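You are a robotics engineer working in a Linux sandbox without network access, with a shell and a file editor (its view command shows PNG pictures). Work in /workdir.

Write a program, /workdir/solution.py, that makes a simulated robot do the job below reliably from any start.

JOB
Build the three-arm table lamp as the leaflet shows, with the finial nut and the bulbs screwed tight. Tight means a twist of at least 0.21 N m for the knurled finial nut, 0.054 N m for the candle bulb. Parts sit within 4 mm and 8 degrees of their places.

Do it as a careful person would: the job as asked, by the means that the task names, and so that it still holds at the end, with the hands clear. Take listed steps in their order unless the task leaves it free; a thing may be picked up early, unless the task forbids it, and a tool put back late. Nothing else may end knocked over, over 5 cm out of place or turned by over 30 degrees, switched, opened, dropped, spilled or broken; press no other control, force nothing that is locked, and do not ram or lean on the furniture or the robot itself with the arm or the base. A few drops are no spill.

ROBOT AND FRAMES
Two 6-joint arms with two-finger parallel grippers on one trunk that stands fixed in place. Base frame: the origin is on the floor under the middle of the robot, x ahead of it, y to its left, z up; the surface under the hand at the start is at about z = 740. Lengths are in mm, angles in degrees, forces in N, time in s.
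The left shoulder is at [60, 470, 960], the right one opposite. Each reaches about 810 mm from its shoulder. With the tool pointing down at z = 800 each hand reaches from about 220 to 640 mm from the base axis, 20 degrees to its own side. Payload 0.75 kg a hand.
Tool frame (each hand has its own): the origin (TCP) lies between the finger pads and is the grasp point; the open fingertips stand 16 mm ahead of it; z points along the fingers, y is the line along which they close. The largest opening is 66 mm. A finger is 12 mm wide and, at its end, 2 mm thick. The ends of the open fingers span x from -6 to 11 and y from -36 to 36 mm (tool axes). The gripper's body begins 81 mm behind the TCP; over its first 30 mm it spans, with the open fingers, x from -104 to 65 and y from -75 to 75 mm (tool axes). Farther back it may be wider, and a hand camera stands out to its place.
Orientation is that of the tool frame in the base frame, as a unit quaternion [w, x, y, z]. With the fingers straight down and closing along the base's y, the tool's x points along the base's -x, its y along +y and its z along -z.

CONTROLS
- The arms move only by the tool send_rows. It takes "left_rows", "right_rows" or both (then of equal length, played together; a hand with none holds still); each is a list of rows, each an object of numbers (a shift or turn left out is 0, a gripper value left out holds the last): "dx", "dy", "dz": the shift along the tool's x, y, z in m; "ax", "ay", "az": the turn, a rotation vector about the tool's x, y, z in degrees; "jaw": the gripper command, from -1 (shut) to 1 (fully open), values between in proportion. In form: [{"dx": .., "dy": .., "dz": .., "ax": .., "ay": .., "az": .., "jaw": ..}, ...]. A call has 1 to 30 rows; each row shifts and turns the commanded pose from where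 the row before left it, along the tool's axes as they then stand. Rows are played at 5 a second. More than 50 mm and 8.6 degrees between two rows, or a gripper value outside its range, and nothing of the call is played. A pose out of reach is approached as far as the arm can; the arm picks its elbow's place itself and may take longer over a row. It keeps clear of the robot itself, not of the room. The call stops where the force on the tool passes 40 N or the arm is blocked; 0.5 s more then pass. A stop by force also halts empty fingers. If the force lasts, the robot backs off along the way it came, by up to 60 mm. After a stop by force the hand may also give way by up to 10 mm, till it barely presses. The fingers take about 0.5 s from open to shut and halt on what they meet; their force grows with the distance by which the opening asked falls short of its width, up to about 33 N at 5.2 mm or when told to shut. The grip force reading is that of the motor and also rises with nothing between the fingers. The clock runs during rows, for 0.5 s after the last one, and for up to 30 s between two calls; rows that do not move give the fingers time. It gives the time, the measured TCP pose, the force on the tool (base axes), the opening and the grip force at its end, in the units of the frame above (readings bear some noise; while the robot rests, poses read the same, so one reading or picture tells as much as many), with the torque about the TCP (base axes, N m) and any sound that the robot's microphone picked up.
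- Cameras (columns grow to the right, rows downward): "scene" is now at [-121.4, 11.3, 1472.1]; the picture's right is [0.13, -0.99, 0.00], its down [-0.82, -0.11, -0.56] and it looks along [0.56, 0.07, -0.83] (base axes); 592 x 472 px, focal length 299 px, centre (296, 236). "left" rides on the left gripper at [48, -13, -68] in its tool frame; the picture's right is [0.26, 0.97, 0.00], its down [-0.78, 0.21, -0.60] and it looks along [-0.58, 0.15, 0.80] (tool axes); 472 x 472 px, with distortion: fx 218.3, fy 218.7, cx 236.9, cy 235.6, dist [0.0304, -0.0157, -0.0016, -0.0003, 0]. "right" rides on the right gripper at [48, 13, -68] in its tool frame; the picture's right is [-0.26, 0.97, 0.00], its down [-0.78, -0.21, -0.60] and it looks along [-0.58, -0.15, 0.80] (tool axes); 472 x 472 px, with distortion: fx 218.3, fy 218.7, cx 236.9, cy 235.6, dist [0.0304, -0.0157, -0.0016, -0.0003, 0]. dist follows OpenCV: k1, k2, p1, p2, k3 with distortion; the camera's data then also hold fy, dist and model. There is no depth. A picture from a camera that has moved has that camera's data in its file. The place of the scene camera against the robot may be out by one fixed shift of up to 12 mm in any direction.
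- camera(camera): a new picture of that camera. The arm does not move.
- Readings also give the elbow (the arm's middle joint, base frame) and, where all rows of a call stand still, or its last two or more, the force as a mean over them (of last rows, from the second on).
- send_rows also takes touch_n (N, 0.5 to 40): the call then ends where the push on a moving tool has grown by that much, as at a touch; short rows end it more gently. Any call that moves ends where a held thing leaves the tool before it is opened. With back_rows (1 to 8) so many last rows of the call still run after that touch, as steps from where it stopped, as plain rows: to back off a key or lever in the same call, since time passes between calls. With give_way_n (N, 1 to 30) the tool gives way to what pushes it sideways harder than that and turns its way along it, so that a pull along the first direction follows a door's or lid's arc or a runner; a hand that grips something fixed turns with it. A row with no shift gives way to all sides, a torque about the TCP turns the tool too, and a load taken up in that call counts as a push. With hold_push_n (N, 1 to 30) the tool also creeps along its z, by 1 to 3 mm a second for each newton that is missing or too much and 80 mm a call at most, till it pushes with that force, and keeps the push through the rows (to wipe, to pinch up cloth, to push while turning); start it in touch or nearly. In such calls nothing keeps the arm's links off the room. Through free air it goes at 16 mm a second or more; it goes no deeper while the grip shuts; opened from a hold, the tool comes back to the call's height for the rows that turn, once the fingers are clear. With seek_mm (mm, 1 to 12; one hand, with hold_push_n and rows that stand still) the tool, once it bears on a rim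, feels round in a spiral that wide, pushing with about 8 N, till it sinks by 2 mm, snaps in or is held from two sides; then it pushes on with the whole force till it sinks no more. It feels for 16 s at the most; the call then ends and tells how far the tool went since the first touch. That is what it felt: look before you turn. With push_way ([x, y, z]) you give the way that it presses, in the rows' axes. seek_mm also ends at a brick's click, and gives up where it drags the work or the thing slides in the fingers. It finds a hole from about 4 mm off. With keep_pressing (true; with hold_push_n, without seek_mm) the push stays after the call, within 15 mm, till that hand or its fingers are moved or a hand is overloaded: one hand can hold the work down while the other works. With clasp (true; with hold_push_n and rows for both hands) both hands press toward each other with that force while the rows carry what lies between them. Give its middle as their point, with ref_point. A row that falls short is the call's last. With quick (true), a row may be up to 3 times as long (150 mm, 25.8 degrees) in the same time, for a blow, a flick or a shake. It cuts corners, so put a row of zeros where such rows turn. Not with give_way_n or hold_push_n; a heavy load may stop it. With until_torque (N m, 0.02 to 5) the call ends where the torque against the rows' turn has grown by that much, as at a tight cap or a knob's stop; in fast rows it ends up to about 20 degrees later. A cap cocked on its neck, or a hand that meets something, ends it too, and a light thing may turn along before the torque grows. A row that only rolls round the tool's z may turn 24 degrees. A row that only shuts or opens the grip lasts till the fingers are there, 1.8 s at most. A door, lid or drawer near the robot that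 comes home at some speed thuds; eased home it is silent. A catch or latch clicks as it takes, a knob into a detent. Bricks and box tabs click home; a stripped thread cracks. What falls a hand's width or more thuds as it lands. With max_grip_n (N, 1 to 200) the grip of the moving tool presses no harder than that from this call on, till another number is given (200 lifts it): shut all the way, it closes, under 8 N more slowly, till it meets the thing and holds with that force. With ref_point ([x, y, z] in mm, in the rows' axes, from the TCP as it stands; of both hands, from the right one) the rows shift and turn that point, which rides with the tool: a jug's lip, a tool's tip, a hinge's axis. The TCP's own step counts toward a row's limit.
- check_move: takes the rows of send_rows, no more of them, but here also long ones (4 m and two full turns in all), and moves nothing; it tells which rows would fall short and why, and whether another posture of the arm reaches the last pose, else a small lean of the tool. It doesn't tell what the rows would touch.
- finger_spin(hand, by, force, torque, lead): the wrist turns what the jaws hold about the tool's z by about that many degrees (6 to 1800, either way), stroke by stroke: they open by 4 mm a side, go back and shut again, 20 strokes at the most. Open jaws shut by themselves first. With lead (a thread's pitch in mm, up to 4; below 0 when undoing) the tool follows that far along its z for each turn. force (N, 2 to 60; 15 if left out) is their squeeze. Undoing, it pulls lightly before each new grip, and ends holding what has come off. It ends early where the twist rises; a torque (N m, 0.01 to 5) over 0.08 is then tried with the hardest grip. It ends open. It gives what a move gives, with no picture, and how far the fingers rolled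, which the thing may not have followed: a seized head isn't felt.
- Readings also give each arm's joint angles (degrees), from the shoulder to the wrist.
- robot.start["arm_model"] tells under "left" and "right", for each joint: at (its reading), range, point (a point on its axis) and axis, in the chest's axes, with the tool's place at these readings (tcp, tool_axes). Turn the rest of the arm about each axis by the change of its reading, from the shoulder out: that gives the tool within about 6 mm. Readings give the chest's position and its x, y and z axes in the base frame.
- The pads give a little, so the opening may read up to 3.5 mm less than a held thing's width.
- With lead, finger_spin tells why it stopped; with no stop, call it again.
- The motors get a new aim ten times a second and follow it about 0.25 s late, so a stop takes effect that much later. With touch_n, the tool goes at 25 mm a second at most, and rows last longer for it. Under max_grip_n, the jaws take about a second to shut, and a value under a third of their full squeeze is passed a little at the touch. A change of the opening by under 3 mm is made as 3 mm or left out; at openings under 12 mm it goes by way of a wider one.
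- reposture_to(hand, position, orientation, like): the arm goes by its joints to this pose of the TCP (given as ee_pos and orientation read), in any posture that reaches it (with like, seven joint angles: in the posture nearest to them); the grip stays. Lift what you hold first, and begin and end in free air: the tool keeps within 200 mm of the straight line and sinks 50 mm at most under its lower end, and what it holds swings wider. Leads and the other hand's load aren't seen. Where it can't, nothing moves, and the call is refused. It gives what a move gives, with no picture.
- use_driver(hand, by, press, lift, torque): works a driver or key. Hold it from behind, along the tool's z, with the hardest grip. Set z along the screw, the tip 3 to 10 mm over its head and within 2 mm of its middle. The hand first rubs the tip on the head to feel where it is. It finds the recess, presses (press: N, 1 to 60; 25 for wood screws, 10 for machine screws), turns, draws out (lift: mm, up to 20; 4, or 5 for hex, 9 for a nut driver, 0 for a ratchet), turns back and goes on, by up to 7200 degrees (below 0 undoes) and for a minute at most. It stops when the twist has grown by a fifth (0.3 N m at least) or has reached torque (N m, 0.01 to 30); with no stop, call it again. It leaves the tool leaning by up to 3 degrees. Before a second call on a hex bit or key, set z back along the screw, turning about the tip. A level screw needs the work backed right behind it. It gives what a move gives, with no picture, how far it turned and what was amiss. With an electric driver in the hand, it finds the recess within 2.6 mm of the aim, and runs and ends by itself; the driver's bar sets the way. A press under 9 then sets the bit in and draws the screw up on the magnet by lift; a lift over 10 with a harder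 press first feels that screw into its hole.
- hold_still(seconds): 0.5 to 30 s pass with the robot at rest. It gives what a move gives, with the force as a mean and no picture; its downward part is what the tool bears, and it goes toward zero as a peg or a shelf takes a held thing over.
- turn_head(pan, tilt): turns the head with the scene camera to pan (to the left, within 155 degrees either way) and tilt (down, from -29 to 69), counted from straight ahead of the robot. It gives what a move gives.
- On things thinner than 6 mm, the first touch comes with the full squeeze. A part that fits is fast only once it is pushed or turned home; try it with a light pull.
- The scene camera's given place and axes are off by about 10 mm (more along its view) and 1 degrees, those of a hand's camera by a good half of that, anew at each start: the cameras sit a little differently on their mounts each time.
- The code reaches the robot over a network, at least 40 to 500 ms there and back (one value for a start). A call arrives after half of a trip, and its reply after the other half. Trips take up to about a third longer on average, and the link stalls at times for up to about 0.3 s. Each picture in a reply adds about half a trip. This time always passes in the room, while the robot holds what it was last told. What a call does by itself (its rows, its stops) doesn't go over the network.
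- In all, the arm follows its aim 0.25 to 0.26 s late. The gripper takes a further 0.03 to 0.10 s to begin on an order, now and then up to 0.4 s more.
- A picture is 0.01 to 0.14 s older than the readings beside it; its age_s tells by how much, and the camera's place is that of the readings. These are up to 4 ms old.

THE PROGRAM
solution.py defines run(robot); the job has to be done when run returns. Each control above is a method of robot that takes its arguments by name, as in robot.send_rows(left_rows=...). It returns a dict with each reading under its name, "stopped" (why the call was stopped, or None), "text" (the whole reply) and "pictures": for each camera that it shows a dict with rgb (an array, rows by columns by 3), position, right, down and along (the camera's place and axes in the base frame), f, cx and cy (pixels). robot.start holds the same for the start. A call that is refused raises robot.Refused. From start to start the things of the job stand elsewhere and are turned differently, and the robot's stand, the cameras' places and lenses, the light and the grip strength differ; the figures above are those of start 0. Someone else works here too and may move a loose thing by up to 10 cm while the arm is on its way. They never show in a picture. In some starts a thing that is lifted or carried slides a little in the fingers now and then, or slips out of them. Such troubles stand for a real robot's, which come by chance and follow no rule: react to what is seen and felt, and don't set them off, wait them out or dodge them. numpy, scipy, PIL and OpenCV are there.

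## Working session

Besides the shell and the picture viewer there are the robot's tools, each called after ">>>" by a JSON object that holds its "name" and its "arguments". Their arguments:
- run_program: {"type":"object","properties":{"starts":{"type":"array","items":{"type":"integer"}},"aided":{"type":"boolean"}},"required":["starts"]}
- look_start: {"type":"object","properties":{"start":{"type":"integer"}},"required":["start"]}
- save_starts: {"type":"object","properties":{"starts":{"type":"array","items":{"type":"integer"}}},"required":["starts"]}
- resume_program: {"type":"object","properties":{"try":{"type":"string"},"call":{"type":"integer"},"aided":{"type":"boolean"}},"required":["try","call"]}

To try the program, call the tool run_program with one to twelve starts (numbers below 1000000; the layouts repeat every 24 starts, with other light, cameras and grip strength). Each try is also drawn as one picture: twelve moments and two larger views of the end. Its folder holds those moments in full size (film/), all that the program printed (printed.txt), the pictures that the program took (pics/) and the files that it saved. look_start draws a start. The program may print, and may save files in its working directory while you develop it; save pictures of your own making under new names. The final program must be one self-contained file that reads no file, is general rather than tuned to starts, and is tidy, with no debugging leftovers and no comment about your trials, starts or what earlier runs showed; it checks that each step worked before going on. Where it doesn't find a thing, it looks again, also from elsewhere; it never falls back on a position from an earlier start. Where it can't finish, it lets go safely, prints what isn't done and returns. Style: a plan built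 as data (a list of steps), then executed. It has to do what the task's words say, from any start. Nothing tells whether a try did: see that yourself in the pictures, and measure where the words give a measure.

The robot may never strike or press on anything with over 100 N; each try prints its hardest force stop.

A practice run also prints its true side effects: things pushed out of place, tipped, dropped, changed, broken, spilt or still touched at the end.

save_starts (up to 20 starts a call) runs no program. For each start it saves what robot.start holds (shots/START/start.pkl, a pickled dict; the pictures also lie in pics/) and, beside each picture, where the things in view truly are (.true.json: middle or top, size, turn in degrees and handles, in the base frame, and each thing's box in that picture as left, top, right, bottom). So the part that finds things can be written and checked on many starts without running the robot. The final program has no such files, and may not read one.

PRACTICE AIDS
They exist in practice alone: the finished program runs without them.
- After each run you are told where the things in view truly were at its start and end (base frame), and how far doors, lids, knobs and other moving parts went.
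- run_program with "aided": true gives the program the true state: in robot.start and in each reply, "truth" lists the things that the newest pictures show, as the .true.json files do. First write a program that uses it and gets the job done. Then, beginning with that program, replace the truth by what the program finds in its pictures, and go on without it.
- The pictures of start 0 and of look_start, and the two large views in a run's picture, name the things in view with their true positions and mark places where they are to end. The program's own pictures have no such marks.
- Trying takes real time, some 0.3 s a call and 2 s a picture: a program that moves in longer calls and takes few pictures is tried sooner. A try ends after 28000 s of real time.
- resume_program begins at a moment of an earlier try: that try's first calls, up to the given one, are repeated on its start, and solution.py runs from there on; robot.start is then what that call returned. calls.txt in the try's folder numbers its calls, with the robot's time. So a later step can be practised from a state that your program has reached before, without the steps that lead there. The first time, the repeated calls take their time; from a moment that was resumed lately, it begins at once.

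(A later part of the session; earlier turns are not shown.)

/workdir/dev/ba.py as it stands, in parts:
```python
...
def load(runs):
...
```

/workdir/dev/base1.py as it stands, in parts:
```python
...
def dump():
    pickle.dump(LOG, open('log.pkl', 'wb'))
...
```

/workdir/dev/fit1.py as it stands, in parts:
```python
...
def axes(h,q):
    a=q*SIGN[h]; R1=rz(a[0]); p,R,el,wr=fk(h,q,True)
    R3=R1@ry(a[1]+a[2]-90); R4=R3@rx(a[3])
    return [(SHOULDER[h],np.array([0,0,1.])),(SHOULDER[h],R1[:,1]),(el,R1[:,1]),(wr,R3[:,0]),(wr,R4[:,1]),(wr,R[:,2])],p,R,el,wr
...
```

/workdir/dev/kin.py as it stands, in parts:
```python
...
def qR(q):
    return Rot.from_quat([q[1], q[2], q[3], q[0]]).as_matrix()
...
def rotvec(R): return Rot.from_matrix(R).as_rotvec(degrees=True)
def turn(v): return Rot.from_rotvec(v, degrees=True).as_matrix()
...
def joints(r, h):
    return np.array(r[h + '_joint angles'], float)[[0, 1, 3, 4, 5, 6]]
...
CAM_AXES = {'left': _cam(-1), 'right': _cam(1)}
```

View /workdir/dev/a.png

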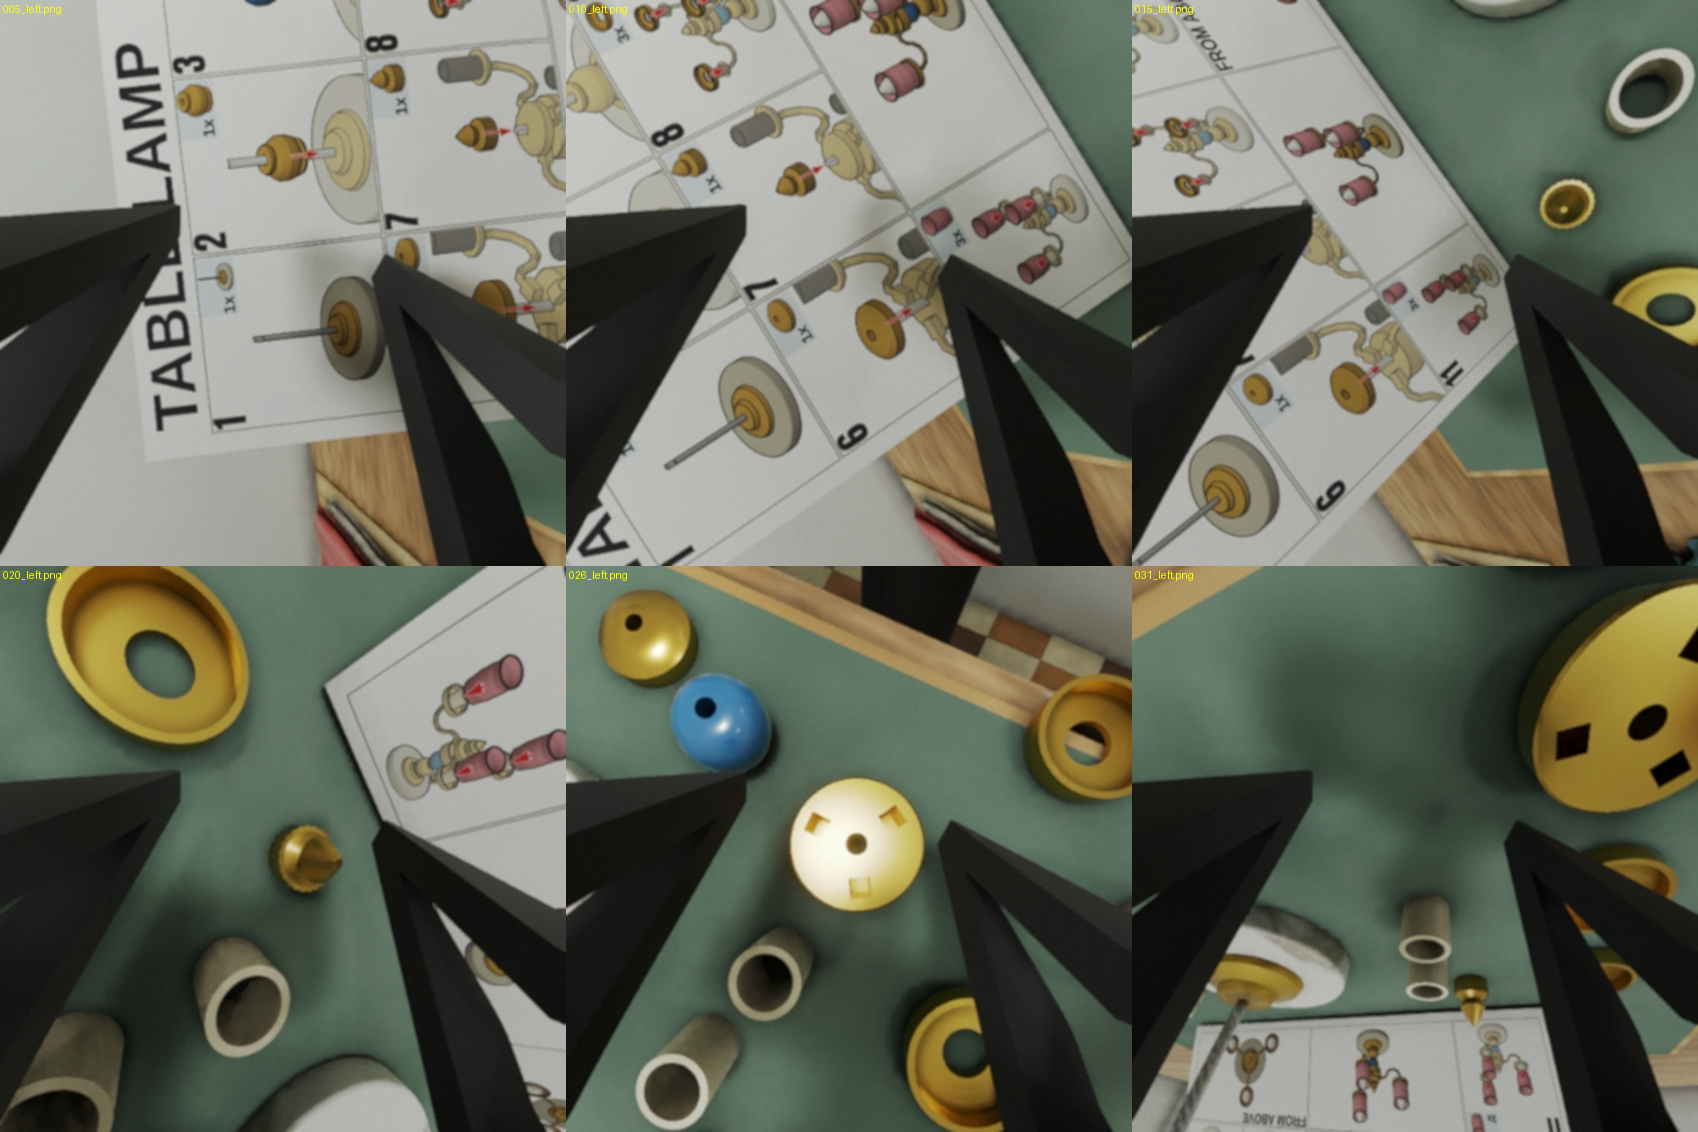

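View /workdir/dev/b.png

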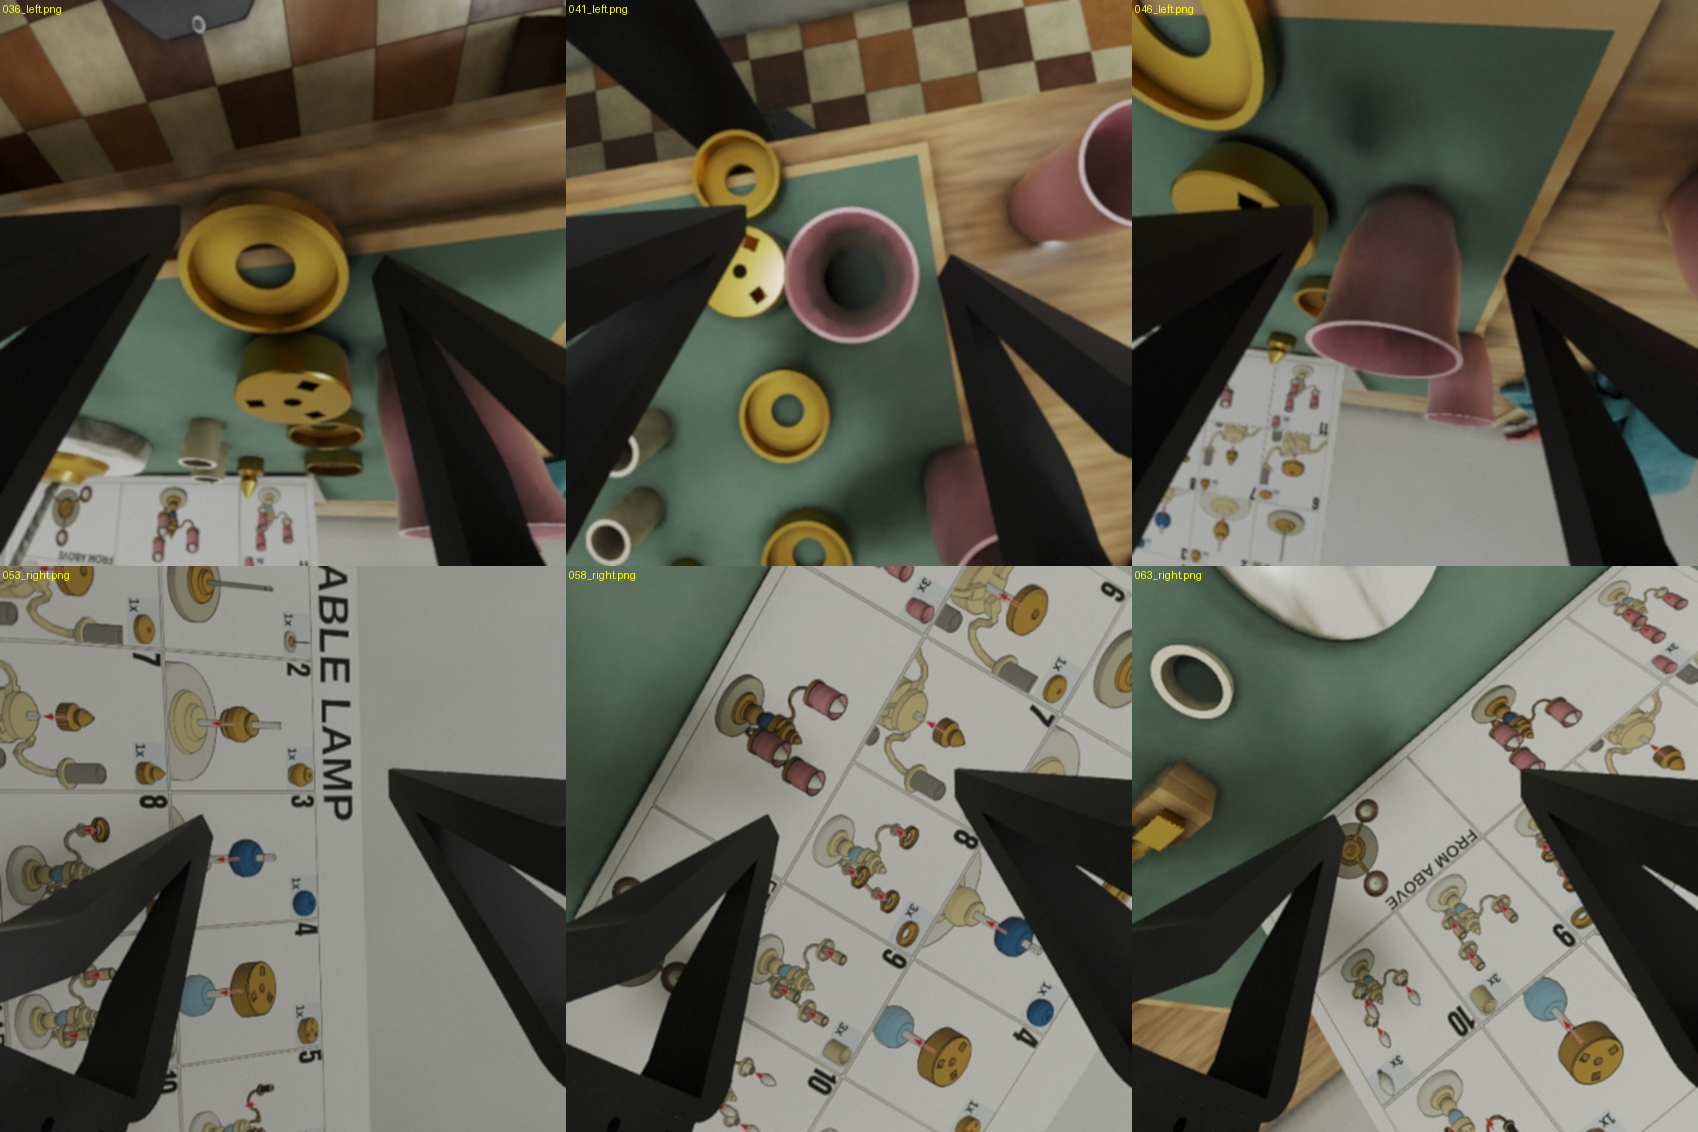

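View /workdir/dev/c.png

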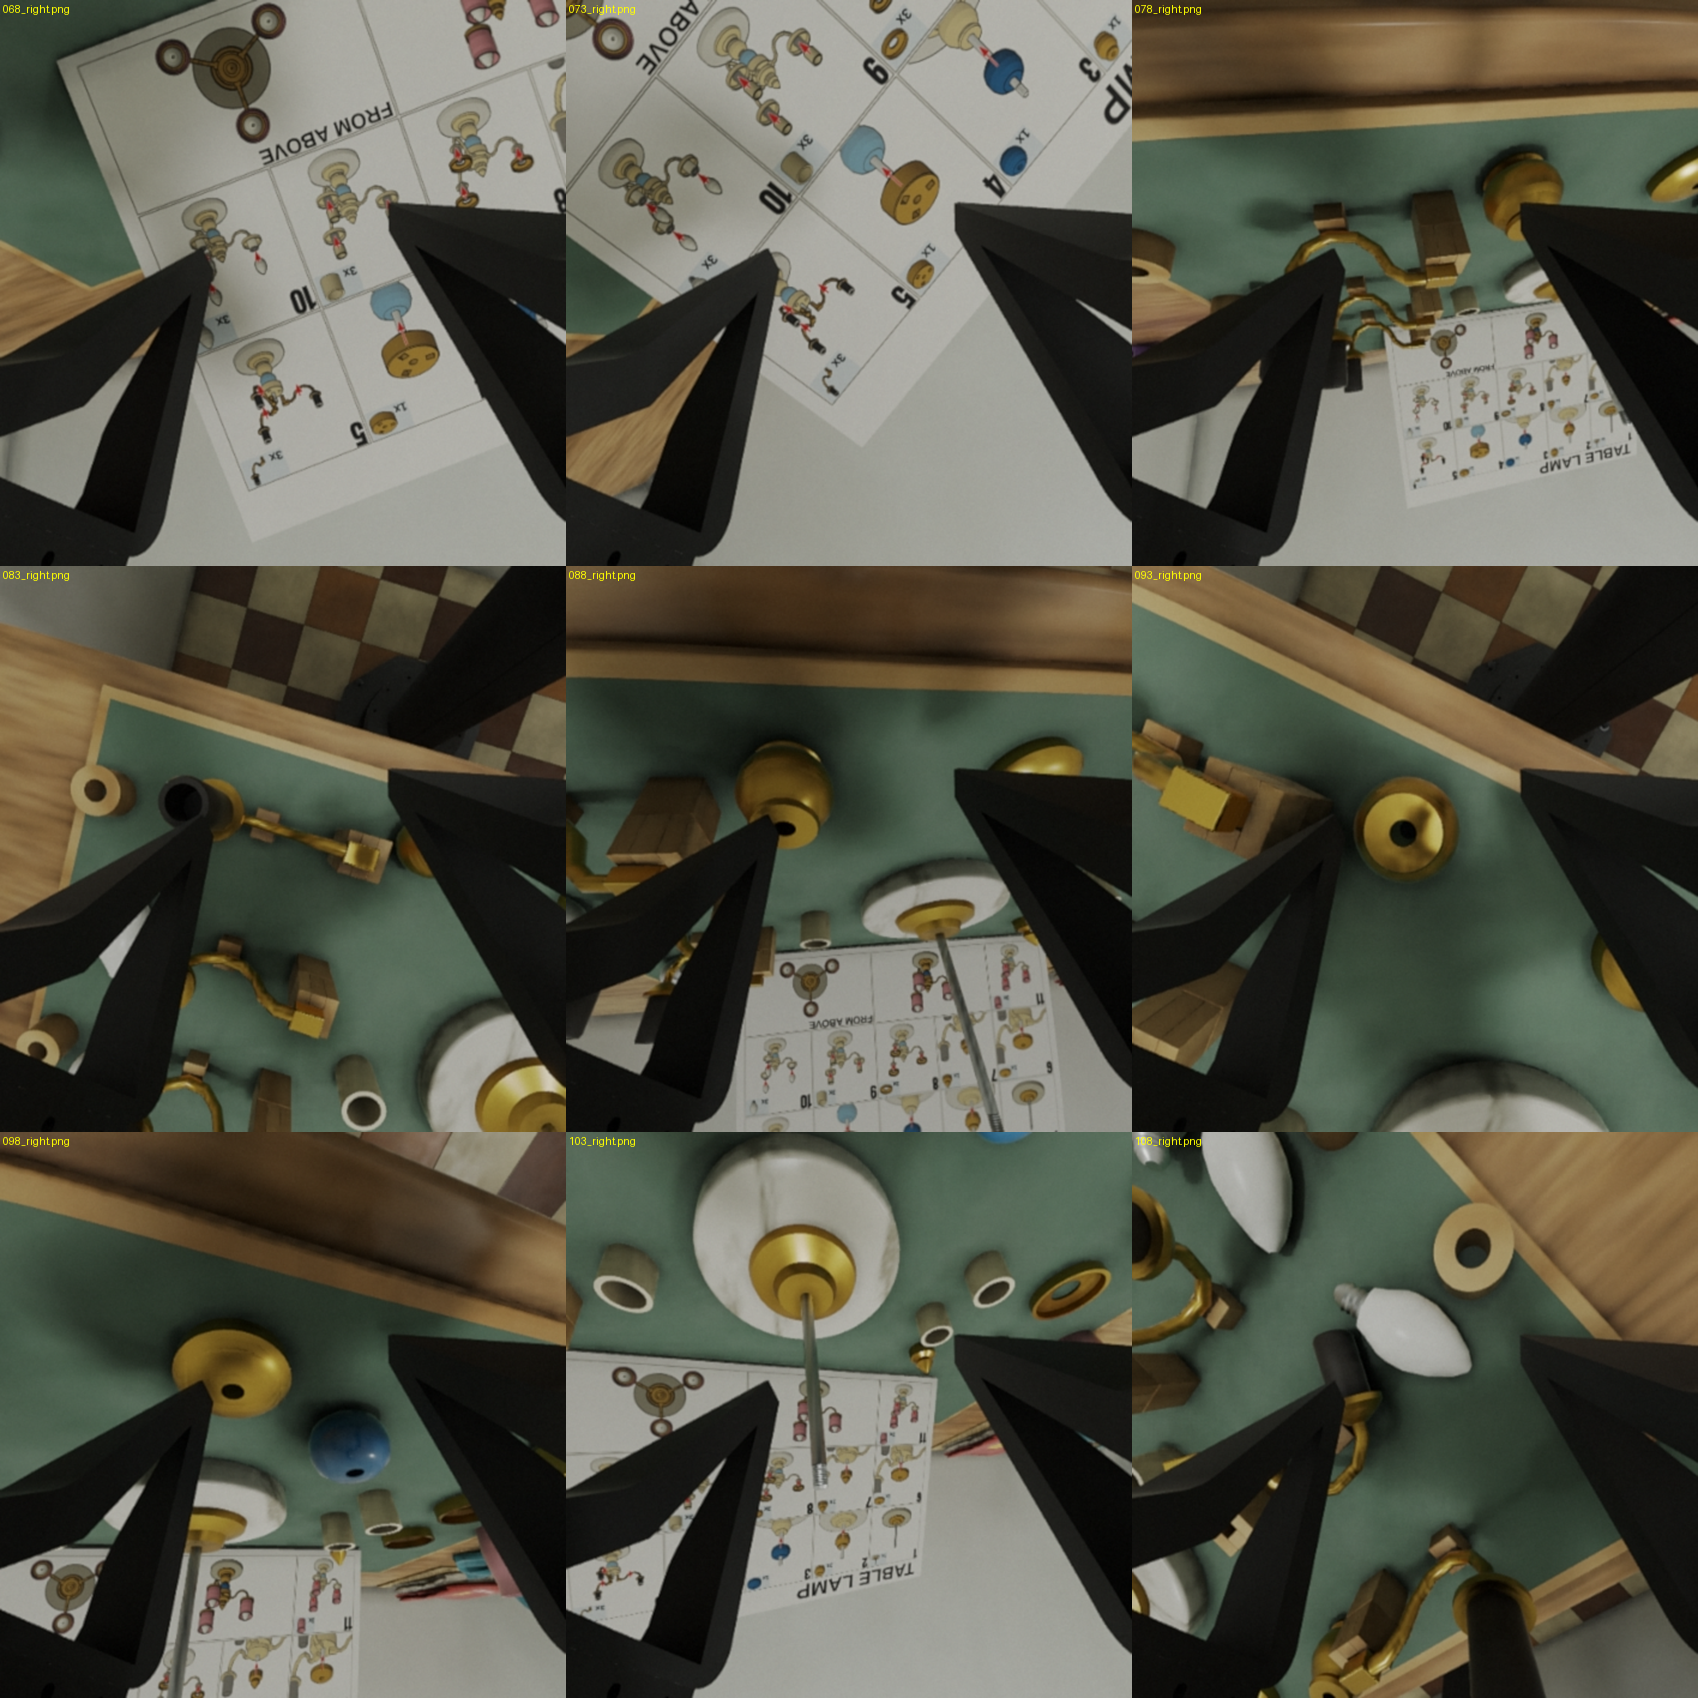

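```bash
cd /workdir/dev; cat > t7.py <<'E'
from kin import *
import pickle,glob
from scipy.optimize import least_squares
np.set_printoptions(suppress=True,linewidth=200,precision=3)
D=[]
for f in sorted(glob.glob('../runs/00[67]*/log.pkl')):
    L=pickle.load(open(f,'rb'))
    rel={'left':[],'right':[]}
    for e in L:
        if e['name']=='camera' and e['kw']['camera']!='scene':
            h=e['kw']['camera'];P=e['r']['pictures'][h]
            C=np.array([P['right'],P['down'],P['along']]).T;u,_,v=np.linalg.svd(C);C=u@v
            p=np.array(e['last'][h+'_ee_pos']);R=qR(e['last'][h+'_orientation'])
            rel[h].append(np.r_[R.T@(P['position']-p),rotvec(R.T@C@CAM_AXES[h].T)])
            D.append((f,h,joints(e['last'],h),p,R,np.array(P['position']),C))
    print(f[8:20],*[f'{np.mean(rel[h],0)} {np.std(rel[h],0)}' for h in rel])
print({k:v for k,v in P.items() if k!='rgb'})
pickle.dump(D,open('poses.pkl','wb'))
print(L[0]['r']['arm_model']['left'])
E
python3 t7.py
```

```text
006_start0/l [ 48.217 -12.572 -66.808  -0.181   0.119  -0.018] [0.653 0.529 0.361 0.161 0.142 0.118] [ 46.977  11.873 -68.399   0.091   0.097  -0.227] [0.689 0.67  0.724 0.132 0.1   0.174]
006_start1/l [ 47.738 -12.437 -66.984  -0.132   0.022   0.158] [0.64  0.504 0.496 0.15  0.164 0.166] [ 47.687  12.215 -68.113   0.132   0.061  -0.07 ] [0.682 0.416 0.42  0.105 0.11  0.112]
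006_start2/l [ 48.124 -12.273 -66.886  -0.137   0.15    0.118] [0.354 0.462 0.39  0.092 0.072 0.105] [ 47.98   12.022 -68.22    0.13    0.044  -0.077] [0.493 0.525 0.415 0.109 0.084 0.132]
007_start0/l [ 47.749 -12.632 -67.223  -0.074   0.098   0.045] [0.992 0.704 0.672 0.234 0.191 0.136] [ 47.186  12.515 -68.339   0.109   0.074  -0.153] [0.998 0.891 1.095 0.245 0.22  0.157]
007_start10/ [ 47.511 -12.764 -67.042  -0.099   0.029   0.079] [0.899 0.853 0.705 0.152 0.121 0.107] [ 47.207  12.95  -67.987   0.093   0.078  -0.099] [0.722 0.745 0.608 0.157 0.106 0.085]
007_start13/ [ 47.202 -12.867 -67.051  -0.071   0.128   0.094] [0.858 0.701 0.605 0.163 0.158 0.105] [ 47.248  13.031 -68.08    0.027   0.098  -0.092] [0.95  0.741 0.559 0.166 0.172 0.143]
007_start14/ [ 47.536 -12.418 -67.195  -0.087   0.086   0.129] [1.216 0.705 0.527 0.209 0.167 0.121] [ 47.375  12.443 -68.099   0.093   0.065  -0.022] [0.835 0.964 0.681 0.227 0.122 0.182]
007_start19/ [ 47.53  -12.796 -67.023  -0.133   0.108   0.205] [1.072 0.649 0.577 0.122 0.124 0.073] [ 47.139  13.001 -67.958   0.025   0.077  -0.038] [0.927 0.84  0.67  0.188 0.126 0.142]
007_start20/ [ 47.566 -12.692 -67.159  -0.049   0.152   0.08 ] [0.981 0.525 0.605 0.09  0.116 0.098] [ 47.101  12.68  -67.927   0.066   0.134  -0.045] [0.78  0.737 0.532 0.109 0.127 0.136]
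007_start21/ [ 47.474 -12.384 -67.21   -0.069   0.083   0.098] [1.124 0.755 0.575 0.116 0.108 0.099] [ 47.127  12.462 -68.013   0.064   0.095  -0.115] [0.75  1.029 0.802 0.171 0.158 0.189]
007_start23/ [ 47.449 -12.408 -67.227  -0.046   0.104   0.068] [0.931 0.69  0.598 0.137 0.092 0.13 ] [ 47.356  12.44  -68.309   0.038   0.078  -0.055] [0.876 0.766 0.564 0.185 0.091 0.106]
007_start3/l [ 47.67  -12.4   -67.381  -0.109   0.043   0.114] [1.008 0.782 0.694 0.17  0.167 0.167] [ 47.283  12.486 -67.902   0.11    0.081  -0.124] [0.603 0.85  0.548 0.167 0.2   0.143]
007_start5/l [ 47.577 -12.669 -67.262  -0.064   0.101   0.108] [0.735 0.689 0.506 0.13  0.093 0.08 ] [ 47.369  12.719 -67.847   0.063   0.137  -0.045] [0.661 0.708 0.546 0.152 0.129 0.15 ]
007_start6/l [ 47.342 -12.697 -67.1    -0.052   0.077   0.076] [0.923 0.584 0.615 0.184 0.108 0.141] [ 47.165  13.033 -68.019   0.055   0.078  -0.105] [0.787 0.74  0.581 0.189 0.16  0.118]
007_start9/l [ 47.226 -12.837 -67.128  -0.039   0.122   0.049] [0.954 0.71  0.579 0.141 0.137 0.139] [ 47.039  12.94  -67.896   0.063   0.124  -0.095] [0.787 0.701 0.362 0.192 0.126 0.181]
{'position': array([ 421.8, -461.8, 1167.8]), 'right': array([0.094, 0.962, 0.256]), 'down': array([-0.279, -0.222,  0.934]), 'along': array([ 0.956, -0.16 ,  0.247]), 'f': 218.3, 'cx': 236.9, 'cy': 235.6, 'fy': 218.7, 'dist': array([ 0.03 , -0.016, -0.002, -0.   ,  0.   ]), 'model': 'radial', 'age_s': 0.025}
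{'at': [2.62, -20.27, 0.0, 118.6, -0.09, 82.38, 2.5], 'range': [[-175.0, 175.0], [-104.0, 70.0], [0.0, 0.0], [2.0, 178.0], [-175.0, 175.0], [-105.0, 126.0], [-175.0, 175.0]], 'point': [[60.0, 470.0, -48.0], [60.0, 470.0, 0.0], [60.0, 470.0, 0.0], [12.0, 472.2, 302.1], [209.7, 463.1, 273.1], [308.5, 458.6, 258.6], [307.2, 458.8, 153.8]], 'axis': [[0.0, 0.0, -1.0], [0.0458, 0.999, 0.0], [0.0, 0.0, 0.0], [0.0458, 0.999, 0.0], [-0.9884, 0.0453, 0.1449], [0.046, 0.9989, 0.0015], [0.0124, -0.0021, 0.9999]], 'slides': [False, False, False, False, False, False, False], 'tcp': [306.1, 459.0, 58.8], 'tool_axes': [[-0.9999, 0.0016, 0.0116], [0.0016, 1.0, 0.0021], [-0.0116, 0.0021, -0.9999]]}
```

```bash
mkdir -p /workdir/dev/src; cd /workdir/dev/src; cat > 00_head.py <<'E'
"""Builds the three-arm table lamp.  Lengths are in mm, angles in degrees, poses are 4x4 matrices."""
import itertools
import math
from dataclasses import dataclass, field

import cv2
import numpy as np
from scipy import ndimage
from scipy.spatial.transform import Rotation

cv2.setNumThreads(1)
X, Y, Z = 0, 1, 2
UP = np.array([0.0, 0.0, 1.0])


class Trouble(Exception):
    """A step did not work as meant."""

E
cat > 10_geometry.py <<'E'

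# ------------------------------------------------------------------ geometry

def spin(axis, degrees):
    """The pose (or poses) turned about one of the axes."""
    angle = np.radians(degrees)
    T = np.tile(np.eye(4), np.shape(angle) + (1, 1))
    i, j = (axis + 1) % 3, (axis + 2) % 3
    T[..., i, i] = T[..., j, j] = np.cos(angle)
    T[..., j, i], T[..., i, j] = np.sin(angle), -np.sin(angle)
    return T


def shift(x, y=None, z=None):
    """The pose (or poses) shifted by a vector, or by three numbers."""
    vector = np.asarray(x, float) if y is None else np.stack(np.broadcast_arrays(x, y, z), -1)
    T = np.tile(np.eye(4), vector.shape[:-1] + (1, 1))
    T[..., :3, 3] = vector
    return T


def from_step(step):
    """The pose for six numbers: a shift and a rotation vector."""
    step = np.asarray(step, float)
    T = shift(step[..., :3])
    T[..., :3, :3] = Rotation.from_rotvec(step[..., 3:], degrees=True).as_matrix()
    return T


def to_step(T):
    return np.concatenate([T[..., :3, 3], Rotation.from_matrix(T[..., :3, :3]).as_rotvec(degrees=True)], -1)


def inverse(T):
    return np.linalg.inv(T)


def carried(T, points):
    """Points of a frame, as seen from outside it."""
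    return np.asarray(points, float) @ np.swapaxes(T[..., :3, :3], -1, -2) + (
        T[..., None, :3, 3] if np.ndim(points) > 1 else T[..., :3, 3])


def length(vector):
    return np.linalg.norm(vector, axis=-1)


def unit(vector):
    return np.asarray(vector, float) / np.maximum(length(vector), 1e-9)[..., None]


def angle_between(a, b):
    return np.degrees(np.arccos(np.clip(np.sum(unit(a) * unit(b), -1), -1, 1)))


def bearing(vector):
    return np.degrees(np.arctan2(vector[..., Y], vector[..., X]))


def wrapped(degrees, period=360.0):
    return (degrees + period / 2) % period - period / 2

E
cat > 20_arm.py <<'E'

# ------------------------------------------------------------------ the arms

UPPER_ARM, FOREARM, HAND, CRANK = 305.94, 300.0, 199.7, 11.31
JOINT_RANGE = np.array([[-100, -70, 22, -150, 12, -168], [110, 66, 170, 150, 121, 168]], float)
FLANGE_TO_TOOL = shift(HAND, 0, 0) @ spin(Y, 90)


class Arm:
    """One arm's kinematics.  The motors' readings are off; `errors` holds what the calibration found."""

    # Spread of the errors: joint offsets, sag under the arm's own weight, camera shift, camera turn.
    SPREAD = np.array([2, 1, 1, 4, 4, 4, 0.1, 0.1, 0.6, 0.6, 6, 6, 6, 0.5, 0.5, 0.5])

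    def __init__(self, side):
        self.side = side
        mirror = 1 if side == "right" else -1
        self.shoulder = np.array([60.0, -470.0 * mirror, 960.0])
        self.signs = np.array([mirror, 1, 1, mirror, 1, mirror])
        self.given_mount = shift(47.6, 12.7 * mirror, -67.6) @ spin(Z, 15 * mirror) @ spin(Y, -36.8) @ spin(Z, 90)
        self.errors = np.zeros(len(self.SPREAD))

    def links(self, joints):
        """Frames of the shoulder, elbow, wrist and tool at these joint angles."""
        a = np.moveaxis(np.asarray(joints, float) * self.signs, -1, 0)
        shoulder = shift(self.shoulder) @ spin(Z, a[0]) @ spin(Y, a[1] + CRANK)
        elbow = shoulder @ shift(0, 0, UPPER_ARM) @ spin(Y, a[2] - CRANK - 90)
        wrist = elbow @ shift(FOREARM, 0, 0) @ spin(X, a[3])
        return shoulder, elbow, wrist, wrist @ spin(Y, a[4]) @ spin(X, a[5]) @ FLANGE_TO_TOOL

    def forward(self, joints):
        return self.links(joints)[3]

    def backward(self, T):
        """Joint angles for tool poses, wrist bent downward; NaN where they are out of reach."""
        wrist = T[..., :3, 3] - HAND * T[..., :3, Z] - self.shoulder
        span = length(wrist)
        with np.errstate(invalid="ignore"):
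            rise = np.degrees(np.arccos((UPPER_ARM ** 2 + span ** 2 - FOREARM ** 2) / (2 * UPPER_ARM * span)))
            bend = np.degrees(np.arccos((UPPER_ARM ** 2 + FOREARM ** 2 - span ** 2) / (2 * UPPER_ARM * FOREARM)))
        q1, q2, q3 = bearing(wrist), angle_between(wrist, UP) - rise - CRANK, 180 - bend + CRANK
        M = spin(Y, 90 - q2 - q3) @ spin(Z, -q1) @ T @ spin(Y, -90)
        q4, q6 = np.arctan2(M[..., 1, 0], -M[..., 2, 0]), np.arctan2(M[..., 0, 1], M[..., 0, 2])
        q5 = np.arccos(np.clip(M[..., 0, 0], -1, 1))
        return np.stack([q1, q2, q3, *np.degrees([q4, q5, q6])], -1) * self.signs

    def slip(self, joints, errors):
        """How far the joints truly stand from their readings."""
        shoulder, elbow, wrist, tool = self.links(joints)
        hand, at_wrist, at_elbow = tool[..., :3, Z] * 95, wrist[..., :3, 3], elbow[..., :3, 3]

        def moment(lever, axis):
            return np.sum(np.cross(lever, -UP) * axis, -1) / 100

        forearm, upper = at_wrist - at_elbow, at_elbow - self.shoulder
        loads = np.stack([moment(0.8 * hand + 1.3 * forearm + 1.95 * upper, shoulder[..., :3, Y]),
                          moment(0.8 * hand + 1.3 * forearm, elbow[..., :3, Y]),
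                          moment(0.8 * hand, wrist[..., :3, X]) * self.signs[3],
                          moment(0.8 * hand, wrist[..., :3, Y])], -1)
        slip = np.zeros(np.shape(joints)) + errors[:6]
        slip[..., 1:5] += loads * errors[6:10]
        return slip

    def tool(self, joints):
        """Where the tool truly is at these readings."""
        return self.forward(joints + self.slip(joints, self.errors))

    def joints_for(self, T):
        """The readings at which the tool truly has these poses; NaN beyond the joints' range."""
        true = self.backward(T)
        joints = true - self.slip(true - self.errors[:6], self.errors)
        fits = ((joints >= JOINT_RANGE[0]) & (joints <= JOINT_RANGE[1])).all(-1)
        return np.where(fits[..., None], joints, np.nan)

    def mount(self, errors=None):
        """The camera's pose in the tool frame."""
        errors = self.errors if errors is None else errors
        return shift(errors[10:13]) @ self.given_mount @ from_step([0, 0, 0, *errors[13:16]])

    def camera(self, joints, errors=None):
        errors = self.errors if errors is None else errors
        return self.forward(joints + self.slip(joints, errors)) @ self.mount(errors)

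E
cd ..; cat > lib.py <<'E'
"""dev loader: executes the source modules into this namespace"""
import glob as _g, os as _o
for _f in sorted(_g.glob('/workdir/dev/src/*.py')):
    exec(compile(open(_f).read(), _f, 'exec'), globals())
np.set_printoptions(suppress=True, linewidth=200, precision=2)
E
cat > t8.py <<'E'
from lib import *
import pickle,kin
D=pickle.load(open('poses.pkl','rb'))
for h in ('left','right'):
    a=Arm(h); print(a.given_mount.round(3)); print(kin.CAM_AXES[h].round(3))
    d=[x for x in D if x[1]==h]
    q=np.array([x[2] for x in d]); T=np.array([shift(x[3]) for x in d]); T[:,:3,:3]=[x[4] for x in d]
    C=np.array([shift(x[5]) for x in d]); C[:,:3,:3]=[x[6] for x in d]
    e=to_step(inverse(a.forward(q))@T); print('fk-ee',e.mean(0),e.std(0))
    e=to_step(inverse(T@a.given_mount)@C); print('ee-cam',e.mean(0),e.std(0))
    e=to_step(inverse(a.forward(q)@a.given_mount)@C); print('fk-cam',e.mean(0),e.std(0))
    e=a.backward(T)-q; print('ik',e.mean(0),e.std(0))
    e=a.backward(C@inverse(a.given_mount))-q; print('ikcam',e.mean(0),e.std(0))
    rest=np.array([abs(x[2][1]+20)<2 and abs(x[2][4]-20)<2 for x in d])
    e=to_step(inverse(T)@C@inverse(a.given_mount))[rest]; print('rest ee-cam',rest.sum(),e.mean(0),e.std(0))
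    e=to_step(inverse(a.forward(q))@C@inverse(a.given_mount))[rest]; print('rest fk-cam',rest.sum(),e.mean(0),e.std(0))
    e=to_step(inverse(a.forward(q))@T)[rest]; print('rest fk-ee',rest.sum(),e.mean(0),e.std(0))
E
python3 t8.py
```

```text
[[  0.26  -0.77  -0.58  47.6 ]
 [  0.97   0.21   0.15 -12.7 ]
 [  0.    -0.6    0.8  -67.6 ]
 [  0.     0.     0.     1.  ]]
[[ 0.26 -0.77 -0.58]
 [ 0.97  0.21  0.15]
 [ 0.   -0.6   0.8 ]]
fk-ee [ 0.16 -0.03 -0.12  0.   -0.05 -0.05] [0.33 0.33 0.3  0.06 0.06 0.06]
ee-cam [ 0.13 -0.31  0.41  0.15 -0.11  0.11] [0.72 0.77 0.74 0.15 0.14 0.15]
fk-cam [ 0.12 -0.44  0.22  0.11 -0.09  0.07] [0.84 0.91 0.86 0.14 0.14 0.14]
ik [ 0.01 -0.09  0.12 -0.01 -0.05  0.06] [0.04 0.05 0.07 0.13 0.08 0.13]
ikcam [ 0.   -0.09  0.3   0.04 -0.12 -0.14] [0.09 0.13 0.22 0.26 0.19 0.24]
rest ee-cam 48 [ 1.11 -0.14 -0.14  0.05  0.15  0.17] [0.26 0.5  0.21 0.06 0.07 0.06]
rest fk-cam 48 [ 1.26 -0.19 -0.45  0.04  0.09  0.12] [0.35 0.56 0.26 0.05 0.07 0.06]
rest fk-ee 48 [ 0.16 -0.04 -0.31 -0.01 -0.05 -0.05] [0.29 0.25 0.21 0.07 0.06 0.05]
[[ -0.26  -0.77  -0.58  47.6 ]
 [  0.97  -0.21  -0.15  12.7 ]
 [  0.    -0.6    0.8  -67.6 ]
 [  0.     0.     0.     1.  ]]
[[-0.26 -0.77 -0.58]
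 [ 0.97 -0.21 -0.15]
 [-0.   -0.6   0.8 ]]
fk-ee [ 0.16  0.03 -0.1   0.   -0.05  0.04] [0.34 0.34 0.32 0.06 0.06 0.06]
ee-cam [-0.09  0.55 -0.2   0.15  0.12 -0.11] [0.85 0.83 0.62 0.15 0.14 0.17]
fk-cam [-0.09  0.41 -0.38  0.1   0.11 -0.07] [0.85 0.89 0.65 0.15 0.14 0.17]
ik [ 0.01 -0.09  0.12 -0.   -0.06  0.04] [0.05 0.05 0.08 0.14 0.08 0.14]
ikcam [-0.04  0.01 -0.13  0.05  0.17 -0.15] [0.11 0.19 0.39 0.27 0.25 0.25]
rest ee-cam 48 [-0.54  0.18  0.12 -0.05  0.16 -0.17] [0.2  0.65 0.27 0.07 0.06 0.06]
rest fk-cam 48 [-0.3   0.21 -0.15 -0.05  0.1  -0.12] [0.38 0.7  0.29 0.04 0.08 0.06]
rest fk-ee 48 [ 0.25  0.03 -0.27  0.   -0.06  0.05] [0.31 0.26 0.21 0.06 0.06 0.05]
```

```bash
cd /workdir/dev; cat > t8.py <<'E'
from lib import *
import pickle,kin
from scipy.optimize import least_squares
D=pickle.load(open('poses.pkl','rb'))
for h in ('left','right'):
  a=Arm(h)
  for run in ['006_start0','006_start1','007_start3','007_start5','']:
    d=[x for x in D if x[1]==h and run in x[0]]
    q=np.array([x[2] for x in d]); T=np.array([shift(x[3]) for x in d]); T[:,:3,:3]=[x[4] for x in d]
    C=np.array([shift(x[5]) for x in d]); C[:,:3,:3]=[x[6] for x in d]
    f=lambda x: to_step(inverse(from_step(x[:6])@T@from_step(x[6:])@a.given_mount)@C)
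    s=least_squares(lambda x:(f(x)/[1,1,1,.2,.2,.2]).ravel(),np.zeros(12))
    print(h,run,s.x,f(s.x).std(0))
    if run=='006_start1':
        e=a.backward(C@inverse(a.given_mount))-a.backward(T)
        for i in range(len(e)): print(q[i],e[i],(C@inverse(a.given_mount)-T)[i,:3,3])
E
python3 t8.py
```

```text
left 006_start0 [-0.34 -1.56 -0.73 -0.06 -0.    0.07  0.33  0.58  0.08 -0.06  0.19  0.12] [0.43 0.53 0.37 0.14 0.16 0.12]
left 006_start1 [ 1.05 -1.06 -0.56 -0.06 -0.05  0.05 -0.03 -0.04  0.21  0.02  0.13  0.28] [0.44 0.69 0.41 0.18 0.17 0.12]
[  6.4  17.9  86.7  12.2  92.7 -27.1] [-0.05  0.22 -0.19 -0.01  0.06 -0.28] [ 0.76  0.29 -0.62]
[ 36.2  29.7  60.5 -18.1 102.7  -5.4] [-0.1   0.01  0.16 -0.3  -0.11  0.12] [ 0.82  1.58 -0.53]
[  8.8  24.7  71.4  -1.8  99.9 -44.9] [ 0.01  0.01  0.09 -0.   -0.09 -0.38] [-0.05 -0.04 -0.52]
[ 55.4  30.9  59.8 -13.9  81.1 -10.7] [-0.11 -0.1   0.31 -0.05 -0.38 -0.15] [ 1.01  0.56 -0.6 ]
[ 20.8  24.   81.9 -30.8  72.6 -77.8] [ 0.03 -0.05  0.29 -0.29 -0.24 -0.07] [-0.1   0.54 -0.68]
[ 19.7   9.7  97.1 -12.9  85.2 -74.7] [-0.   -0.14  0.38 -0.06 -0.11 -0.15] [-1.29  0.69 -0.8 ]
[ 34.7 -19.1 122.7  -4.5  74.4  16.3] [-0.04 -0.14  0.26  0.14 -0.27 -0.3 ] [-0.51 -0.03 -0.76]
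[ 44.2  13.9  81.9   2.2 101.6  -0.2] [-0.06  0.43 -0.36  0.25  0.38 -0.57] [ 0.08 -0.73 -0.86]
[ 49.5 -26.2 123.6 -14.   68.3   7. ] [ 0.03 -0.25  0.46 -0.19 -0.37 -0.22] [-0.27  0.86 -1.18]
[ 41.4  26.1  62.1 -16.3  97.6 -31.6] [ 0.02  0.29 -0.31 -0.14  0.07 -0.22] [ 1.01 -0.47 -0.72]
[ 46.5   0.8 101.3 -18.   98.8 -14.1] [-0.04 -0.07  0.47  0.05  0.05 -0.07] [-1.55  1.68 -1.46]
[ 34.   27.8  62.5  25.1  93.4 -55.8] [ 0.05  0.15 -0.21 -0.02 -0.02 -0.26] [ 0.49 -0.71 -0.25]
[ 64.1  -6.3 115.2 -28.6  55.8  31.3] [ 0.12 -0.09  0.32 -0.44 -0.07  0.44] [-0.18  0.96 -0.69]
[40.9 31.5 49.7  4.6 96.4 -9.5] [-0.04  0.15 -0.25  0.32  0.26 -0.39] [-0.51 -0.52  0.02]
[ 23.4 -18.8 119.3  16.3  85.2 -56.2] [-0.04 -0.25  0.49  0.08 -0.2  -0.44] [-1.54  0.57 -1.34]
[ 24.6  13.6  86.9 -25.8  78.2 -64.6] [-0.03 -0.02  0.1  -0.07 -0.17 -0.39] [ 0.29  0.34 -0.28]
[ 61.4   7.1 100.4 -18.1  73.4  54.5] [-0.11 -0.05  0.26  0.2  -0.18 -0.07] [-0.36  0.8  -1.22]
[ 27.9  32.2  54.3 -11.2  85.9 -77.4] [ 0.02  0.01  0.11 -0.08 -0.12 -0.27] [ 0.15  0.06 -0.59]
[ 25.9  28.6  58.6  11.3 107.2 -73. ] [ 0.   -0.01  0.11  0.09  0.08 -0.23] [-0.69  0.01 -0.25]
[ 22.9 -35.3 135.6 -10.5  56.5  14.1] [-0.19 -0.03  0.11  0.02 -0.07 -0.23] [-0.03  0.83 -0.54]
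[38.4  6.8 96.3 14.8 90.7  6.6] [-0.02  0.21 -0.26  0.12  0.24 -0.27] [ 0.22 -0.56  0.18]
[41.2  8.  91.  15.8 74.7 14.3] [ 0.05 -0.01  0.13 -0.1  -0.4  -0.15] [ 0.65 -0.46 -0.59]
[40.3 12.5 88.9  0.6 78.2 10.2] [-0.05  0.08  0.11 -0.08 -0.11 -0.27] [ 0.35  0.53 -1.12]
[40.  14.  89.4  0.  78.   9.7] [-0.08  0.02  0.    0.22  0.1  -0.11] [-0.39  0.06 -0.13]
[40.2 12.9 88.3  0.4 78.2 10.6] [-0.05  0.03  0.11  0.04 -0.04 -0.47] [-0.11  0.42 -0.79]
[39.8 14.1 89.2  0.  78.1  9.5] [-0.07  0.01 -0.01  0.22  0.21 -0.23] [-0.68  0.3  -0.01]
left 007_start3 [ 0.15 -0.15 -0.81 -0.04 -0.04 -0.01 -0.1  -0.19 -0.01  0.04  0.11  0.18] [0.59 0.77 0.39 0.17 0.15 0.17]
left 007_start5 [-0.28 -0.2  -0.84  0.   -0.    0.04 -0.04 -0.27  0.11  0.09  0.15  0.2 ] [0.49 0.38 0.2  0.1  0.1  0.1 ]
left  [ 0.27 -0.05 -1.15 -0.   -0.02  0.02  0.03 -0.13 -0.01  0.06  0.16  0.17] [0.64 0.64 0.45 0.15 0.14 0.14]
right 006_start0 [ 2.22 -0.91  0.71 -0.   -0.06 -0.    0.    0.64  0.44 -0.09  0.19 -0.29] [0.52 0.63 0.51 0.1  0.16 0.15]
right 006_start1 [ 2.09 -1.03  0.47 -0.02 -0.08 -0.03  0.35  0.37  0.66 -0.07  0.16 -0.16] [0.36 0.38 0.41 0.09 0.11 0.11]
[51.9 14.4 81.2 -3.4 84.8 84.7] [-0.16  0.18 -0.33  0.15  0.14 -0.26] [1.11 0.35 0.37]
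[26.5 26.1 72.4 15.4 72.2 -2. ] [-0.07  0.05 -0.2   0.12  0.23 -0.24] [ 0.16 -0.12  0.62]
[ 53.1  -5.8 106.9 -17.7  97.7 -11.3] [-0.04 -0.23  0.19 -0.2   0.29 -0.24] [-0.56 -2.1   0.84]
[ 22.5 -27.6 124.2  -0.5  72.1 -30.6] [-0.18 -0.08 -0.02  0.14  0.06 -0.38] [-0.07 -0.41  0.45]
[ 65.8  30.3  58.8 -21.5  87.6  82.9] [-0.06  0.03 -0.1  -0.02  0.06 -0.06] [ 0.54 -0.19  0.26]
[ 11.1  13.2  84.4  -1.6  94.3 -55.4] [-0.03 -0.03  0.01 -0.05  0.18 -0.28] [-0.61 -0.53  0.27]
[ 30.5  34.9  50.8  20.3 111.2  21.4] [-0.07  0.15 -0.32  0.15  0.28 -0.05] [ 0.24 -0.11  0.55]
[ 31.7  -0.3 101.6   2.2  94.9  33.5] [-0.16  0.01 -0.02 -0.    0.12 -0.19] [ 0.17 -0.87  0.15]
[ 14.2   4.7  93.2  19.5  83.4 -38.7] [-0.13  0.04 -0.2   0.18  0.28 -0.32] [ 0.13 -0.25  0.96]
[ 23.2  14.9  87.1  12.2  58.5 -38.4] [-0.01  0.09 -0.3  -0.35  0.16 -0.05] [ 1.16 -0.67  0.7 ]
[ 41.2  30.3  60.3 -14.5 107.8 -23.4] [-0.06  0.1  -0.18 -0.24  0.39 -0.14] [ 0.24 -1.29  0.65]
[ 56.9   0.  103.6   2.7  72.5  36.1] [-0.11 -0.22  0.31  0.19 -0.09 -0.28] [-0.58 -1.1  -0.22]
[ 45.1  -5.  116.  -12.1  45.   66.8] [-0.16 -0.09  0.02  0.16  0.04 -0.53] [ 0.27 -0.81  0.31]
[ 33.3  -0.8 101.2  -7.1  86.   26.9] [-0.15 -0.01 -0.13  0.16  0.25 -0.65] [-0.17 -0.49  0.69]
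[ 49.7  44.7  39.   24.6 113.   67.4] [-0.08 -0.07 -0.07  0.11  0.1  -0.16] [ 0.23 -0.36  1.12]
[ 40.4  46.5  35.    9.6 101.4  61.8] [-0.11 -0.05 -0.04  0.03  0.02 -0.24] [ 0.68 -0.69  0.72]
[ 38.1  -4.6 107.5   2.3  82.  -26.6] [-0.14 -0.12  0.14 -0.07  0.13 -0.31] [-0.29 -1.47  0.  ]
[36.  13.7 82.7 17.8 75.5 19.7] [-0.08  0.11 -0.32  0.    0.27 -0.15] [ 0.75 -0.18  0.86]
[ 58.   42.9  37.8   4.1 101.1  91.2] [-0.08 -0.18  0.21 -0.1  -0.14 -0.08] [ 0.82 -0.66  0.59]
[ 23.3  -8.9 112.    3.5  91.2 -32.3] [-0.07  0.03  0.   -0.16  0.23 -0.21] [-0.36 -1.09 -0.01]
[ 20.7  33.1  59.4  11.3  93.1 -74.8] [-0.01  0.09 -0.33 -0.18  0.24 -0.14] [ 0.56 -0.5   0.77]
[ 23.2 -18.6 117.9  10.4  66.   -4.1] [-0.07  0.01 -0.14 -0.02  0.31 -0.01] [-0.23 -0.49  0.54]
[40.3 12.4 88.8  0.3 78.2 10.4] [-0.02 -0.   -0.02 -0.17  0.11 -0.18] [ 0.23 -0.77  0.08]
[40.  13.9 89.8  0.1 77.4  9.8] [-0.08 -0.03 -0.14  0.12  0.33 -0.05] [-0.29 -0.45  0.96]
[40.2 12.4 88.9  0.5 77.9 10. ] [-0.07  0.11 -0.05 -0.11  0.02 -0.17] [ 0.74 -0.57 -0.52]
[40.2 13.4 90.4  0.  76.9  9.7] [-0.1  -0.08 -0.04  0.17  0.19 -0.2 ] [-0.3  -0.45  0.8 ]
right 007_start3 [ 1.34 -1.38 -0.29 -0.05 -0.04 -0.02 -0.1   0.23 -0.03 -0.06  0.14 -0.18] [0.63 0.59 0.28 0.2  0.14 0.16]
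right 007_start5 [ 0.87  1.78  1.03  0.07  0.   -0.06  0.08  0.26  0.25 -0.07  0.19 -0.17] [0.47 0.48 0.24 0.14 0.13 0.16]
right  [ 0.98  0.12  0.42  0.01 -0.02 -0.02 -0.05  0.21  0.03 -0.07  0.15 -0.18] [0.75 0.78 0.53 0.15 0.14 0.17]
```

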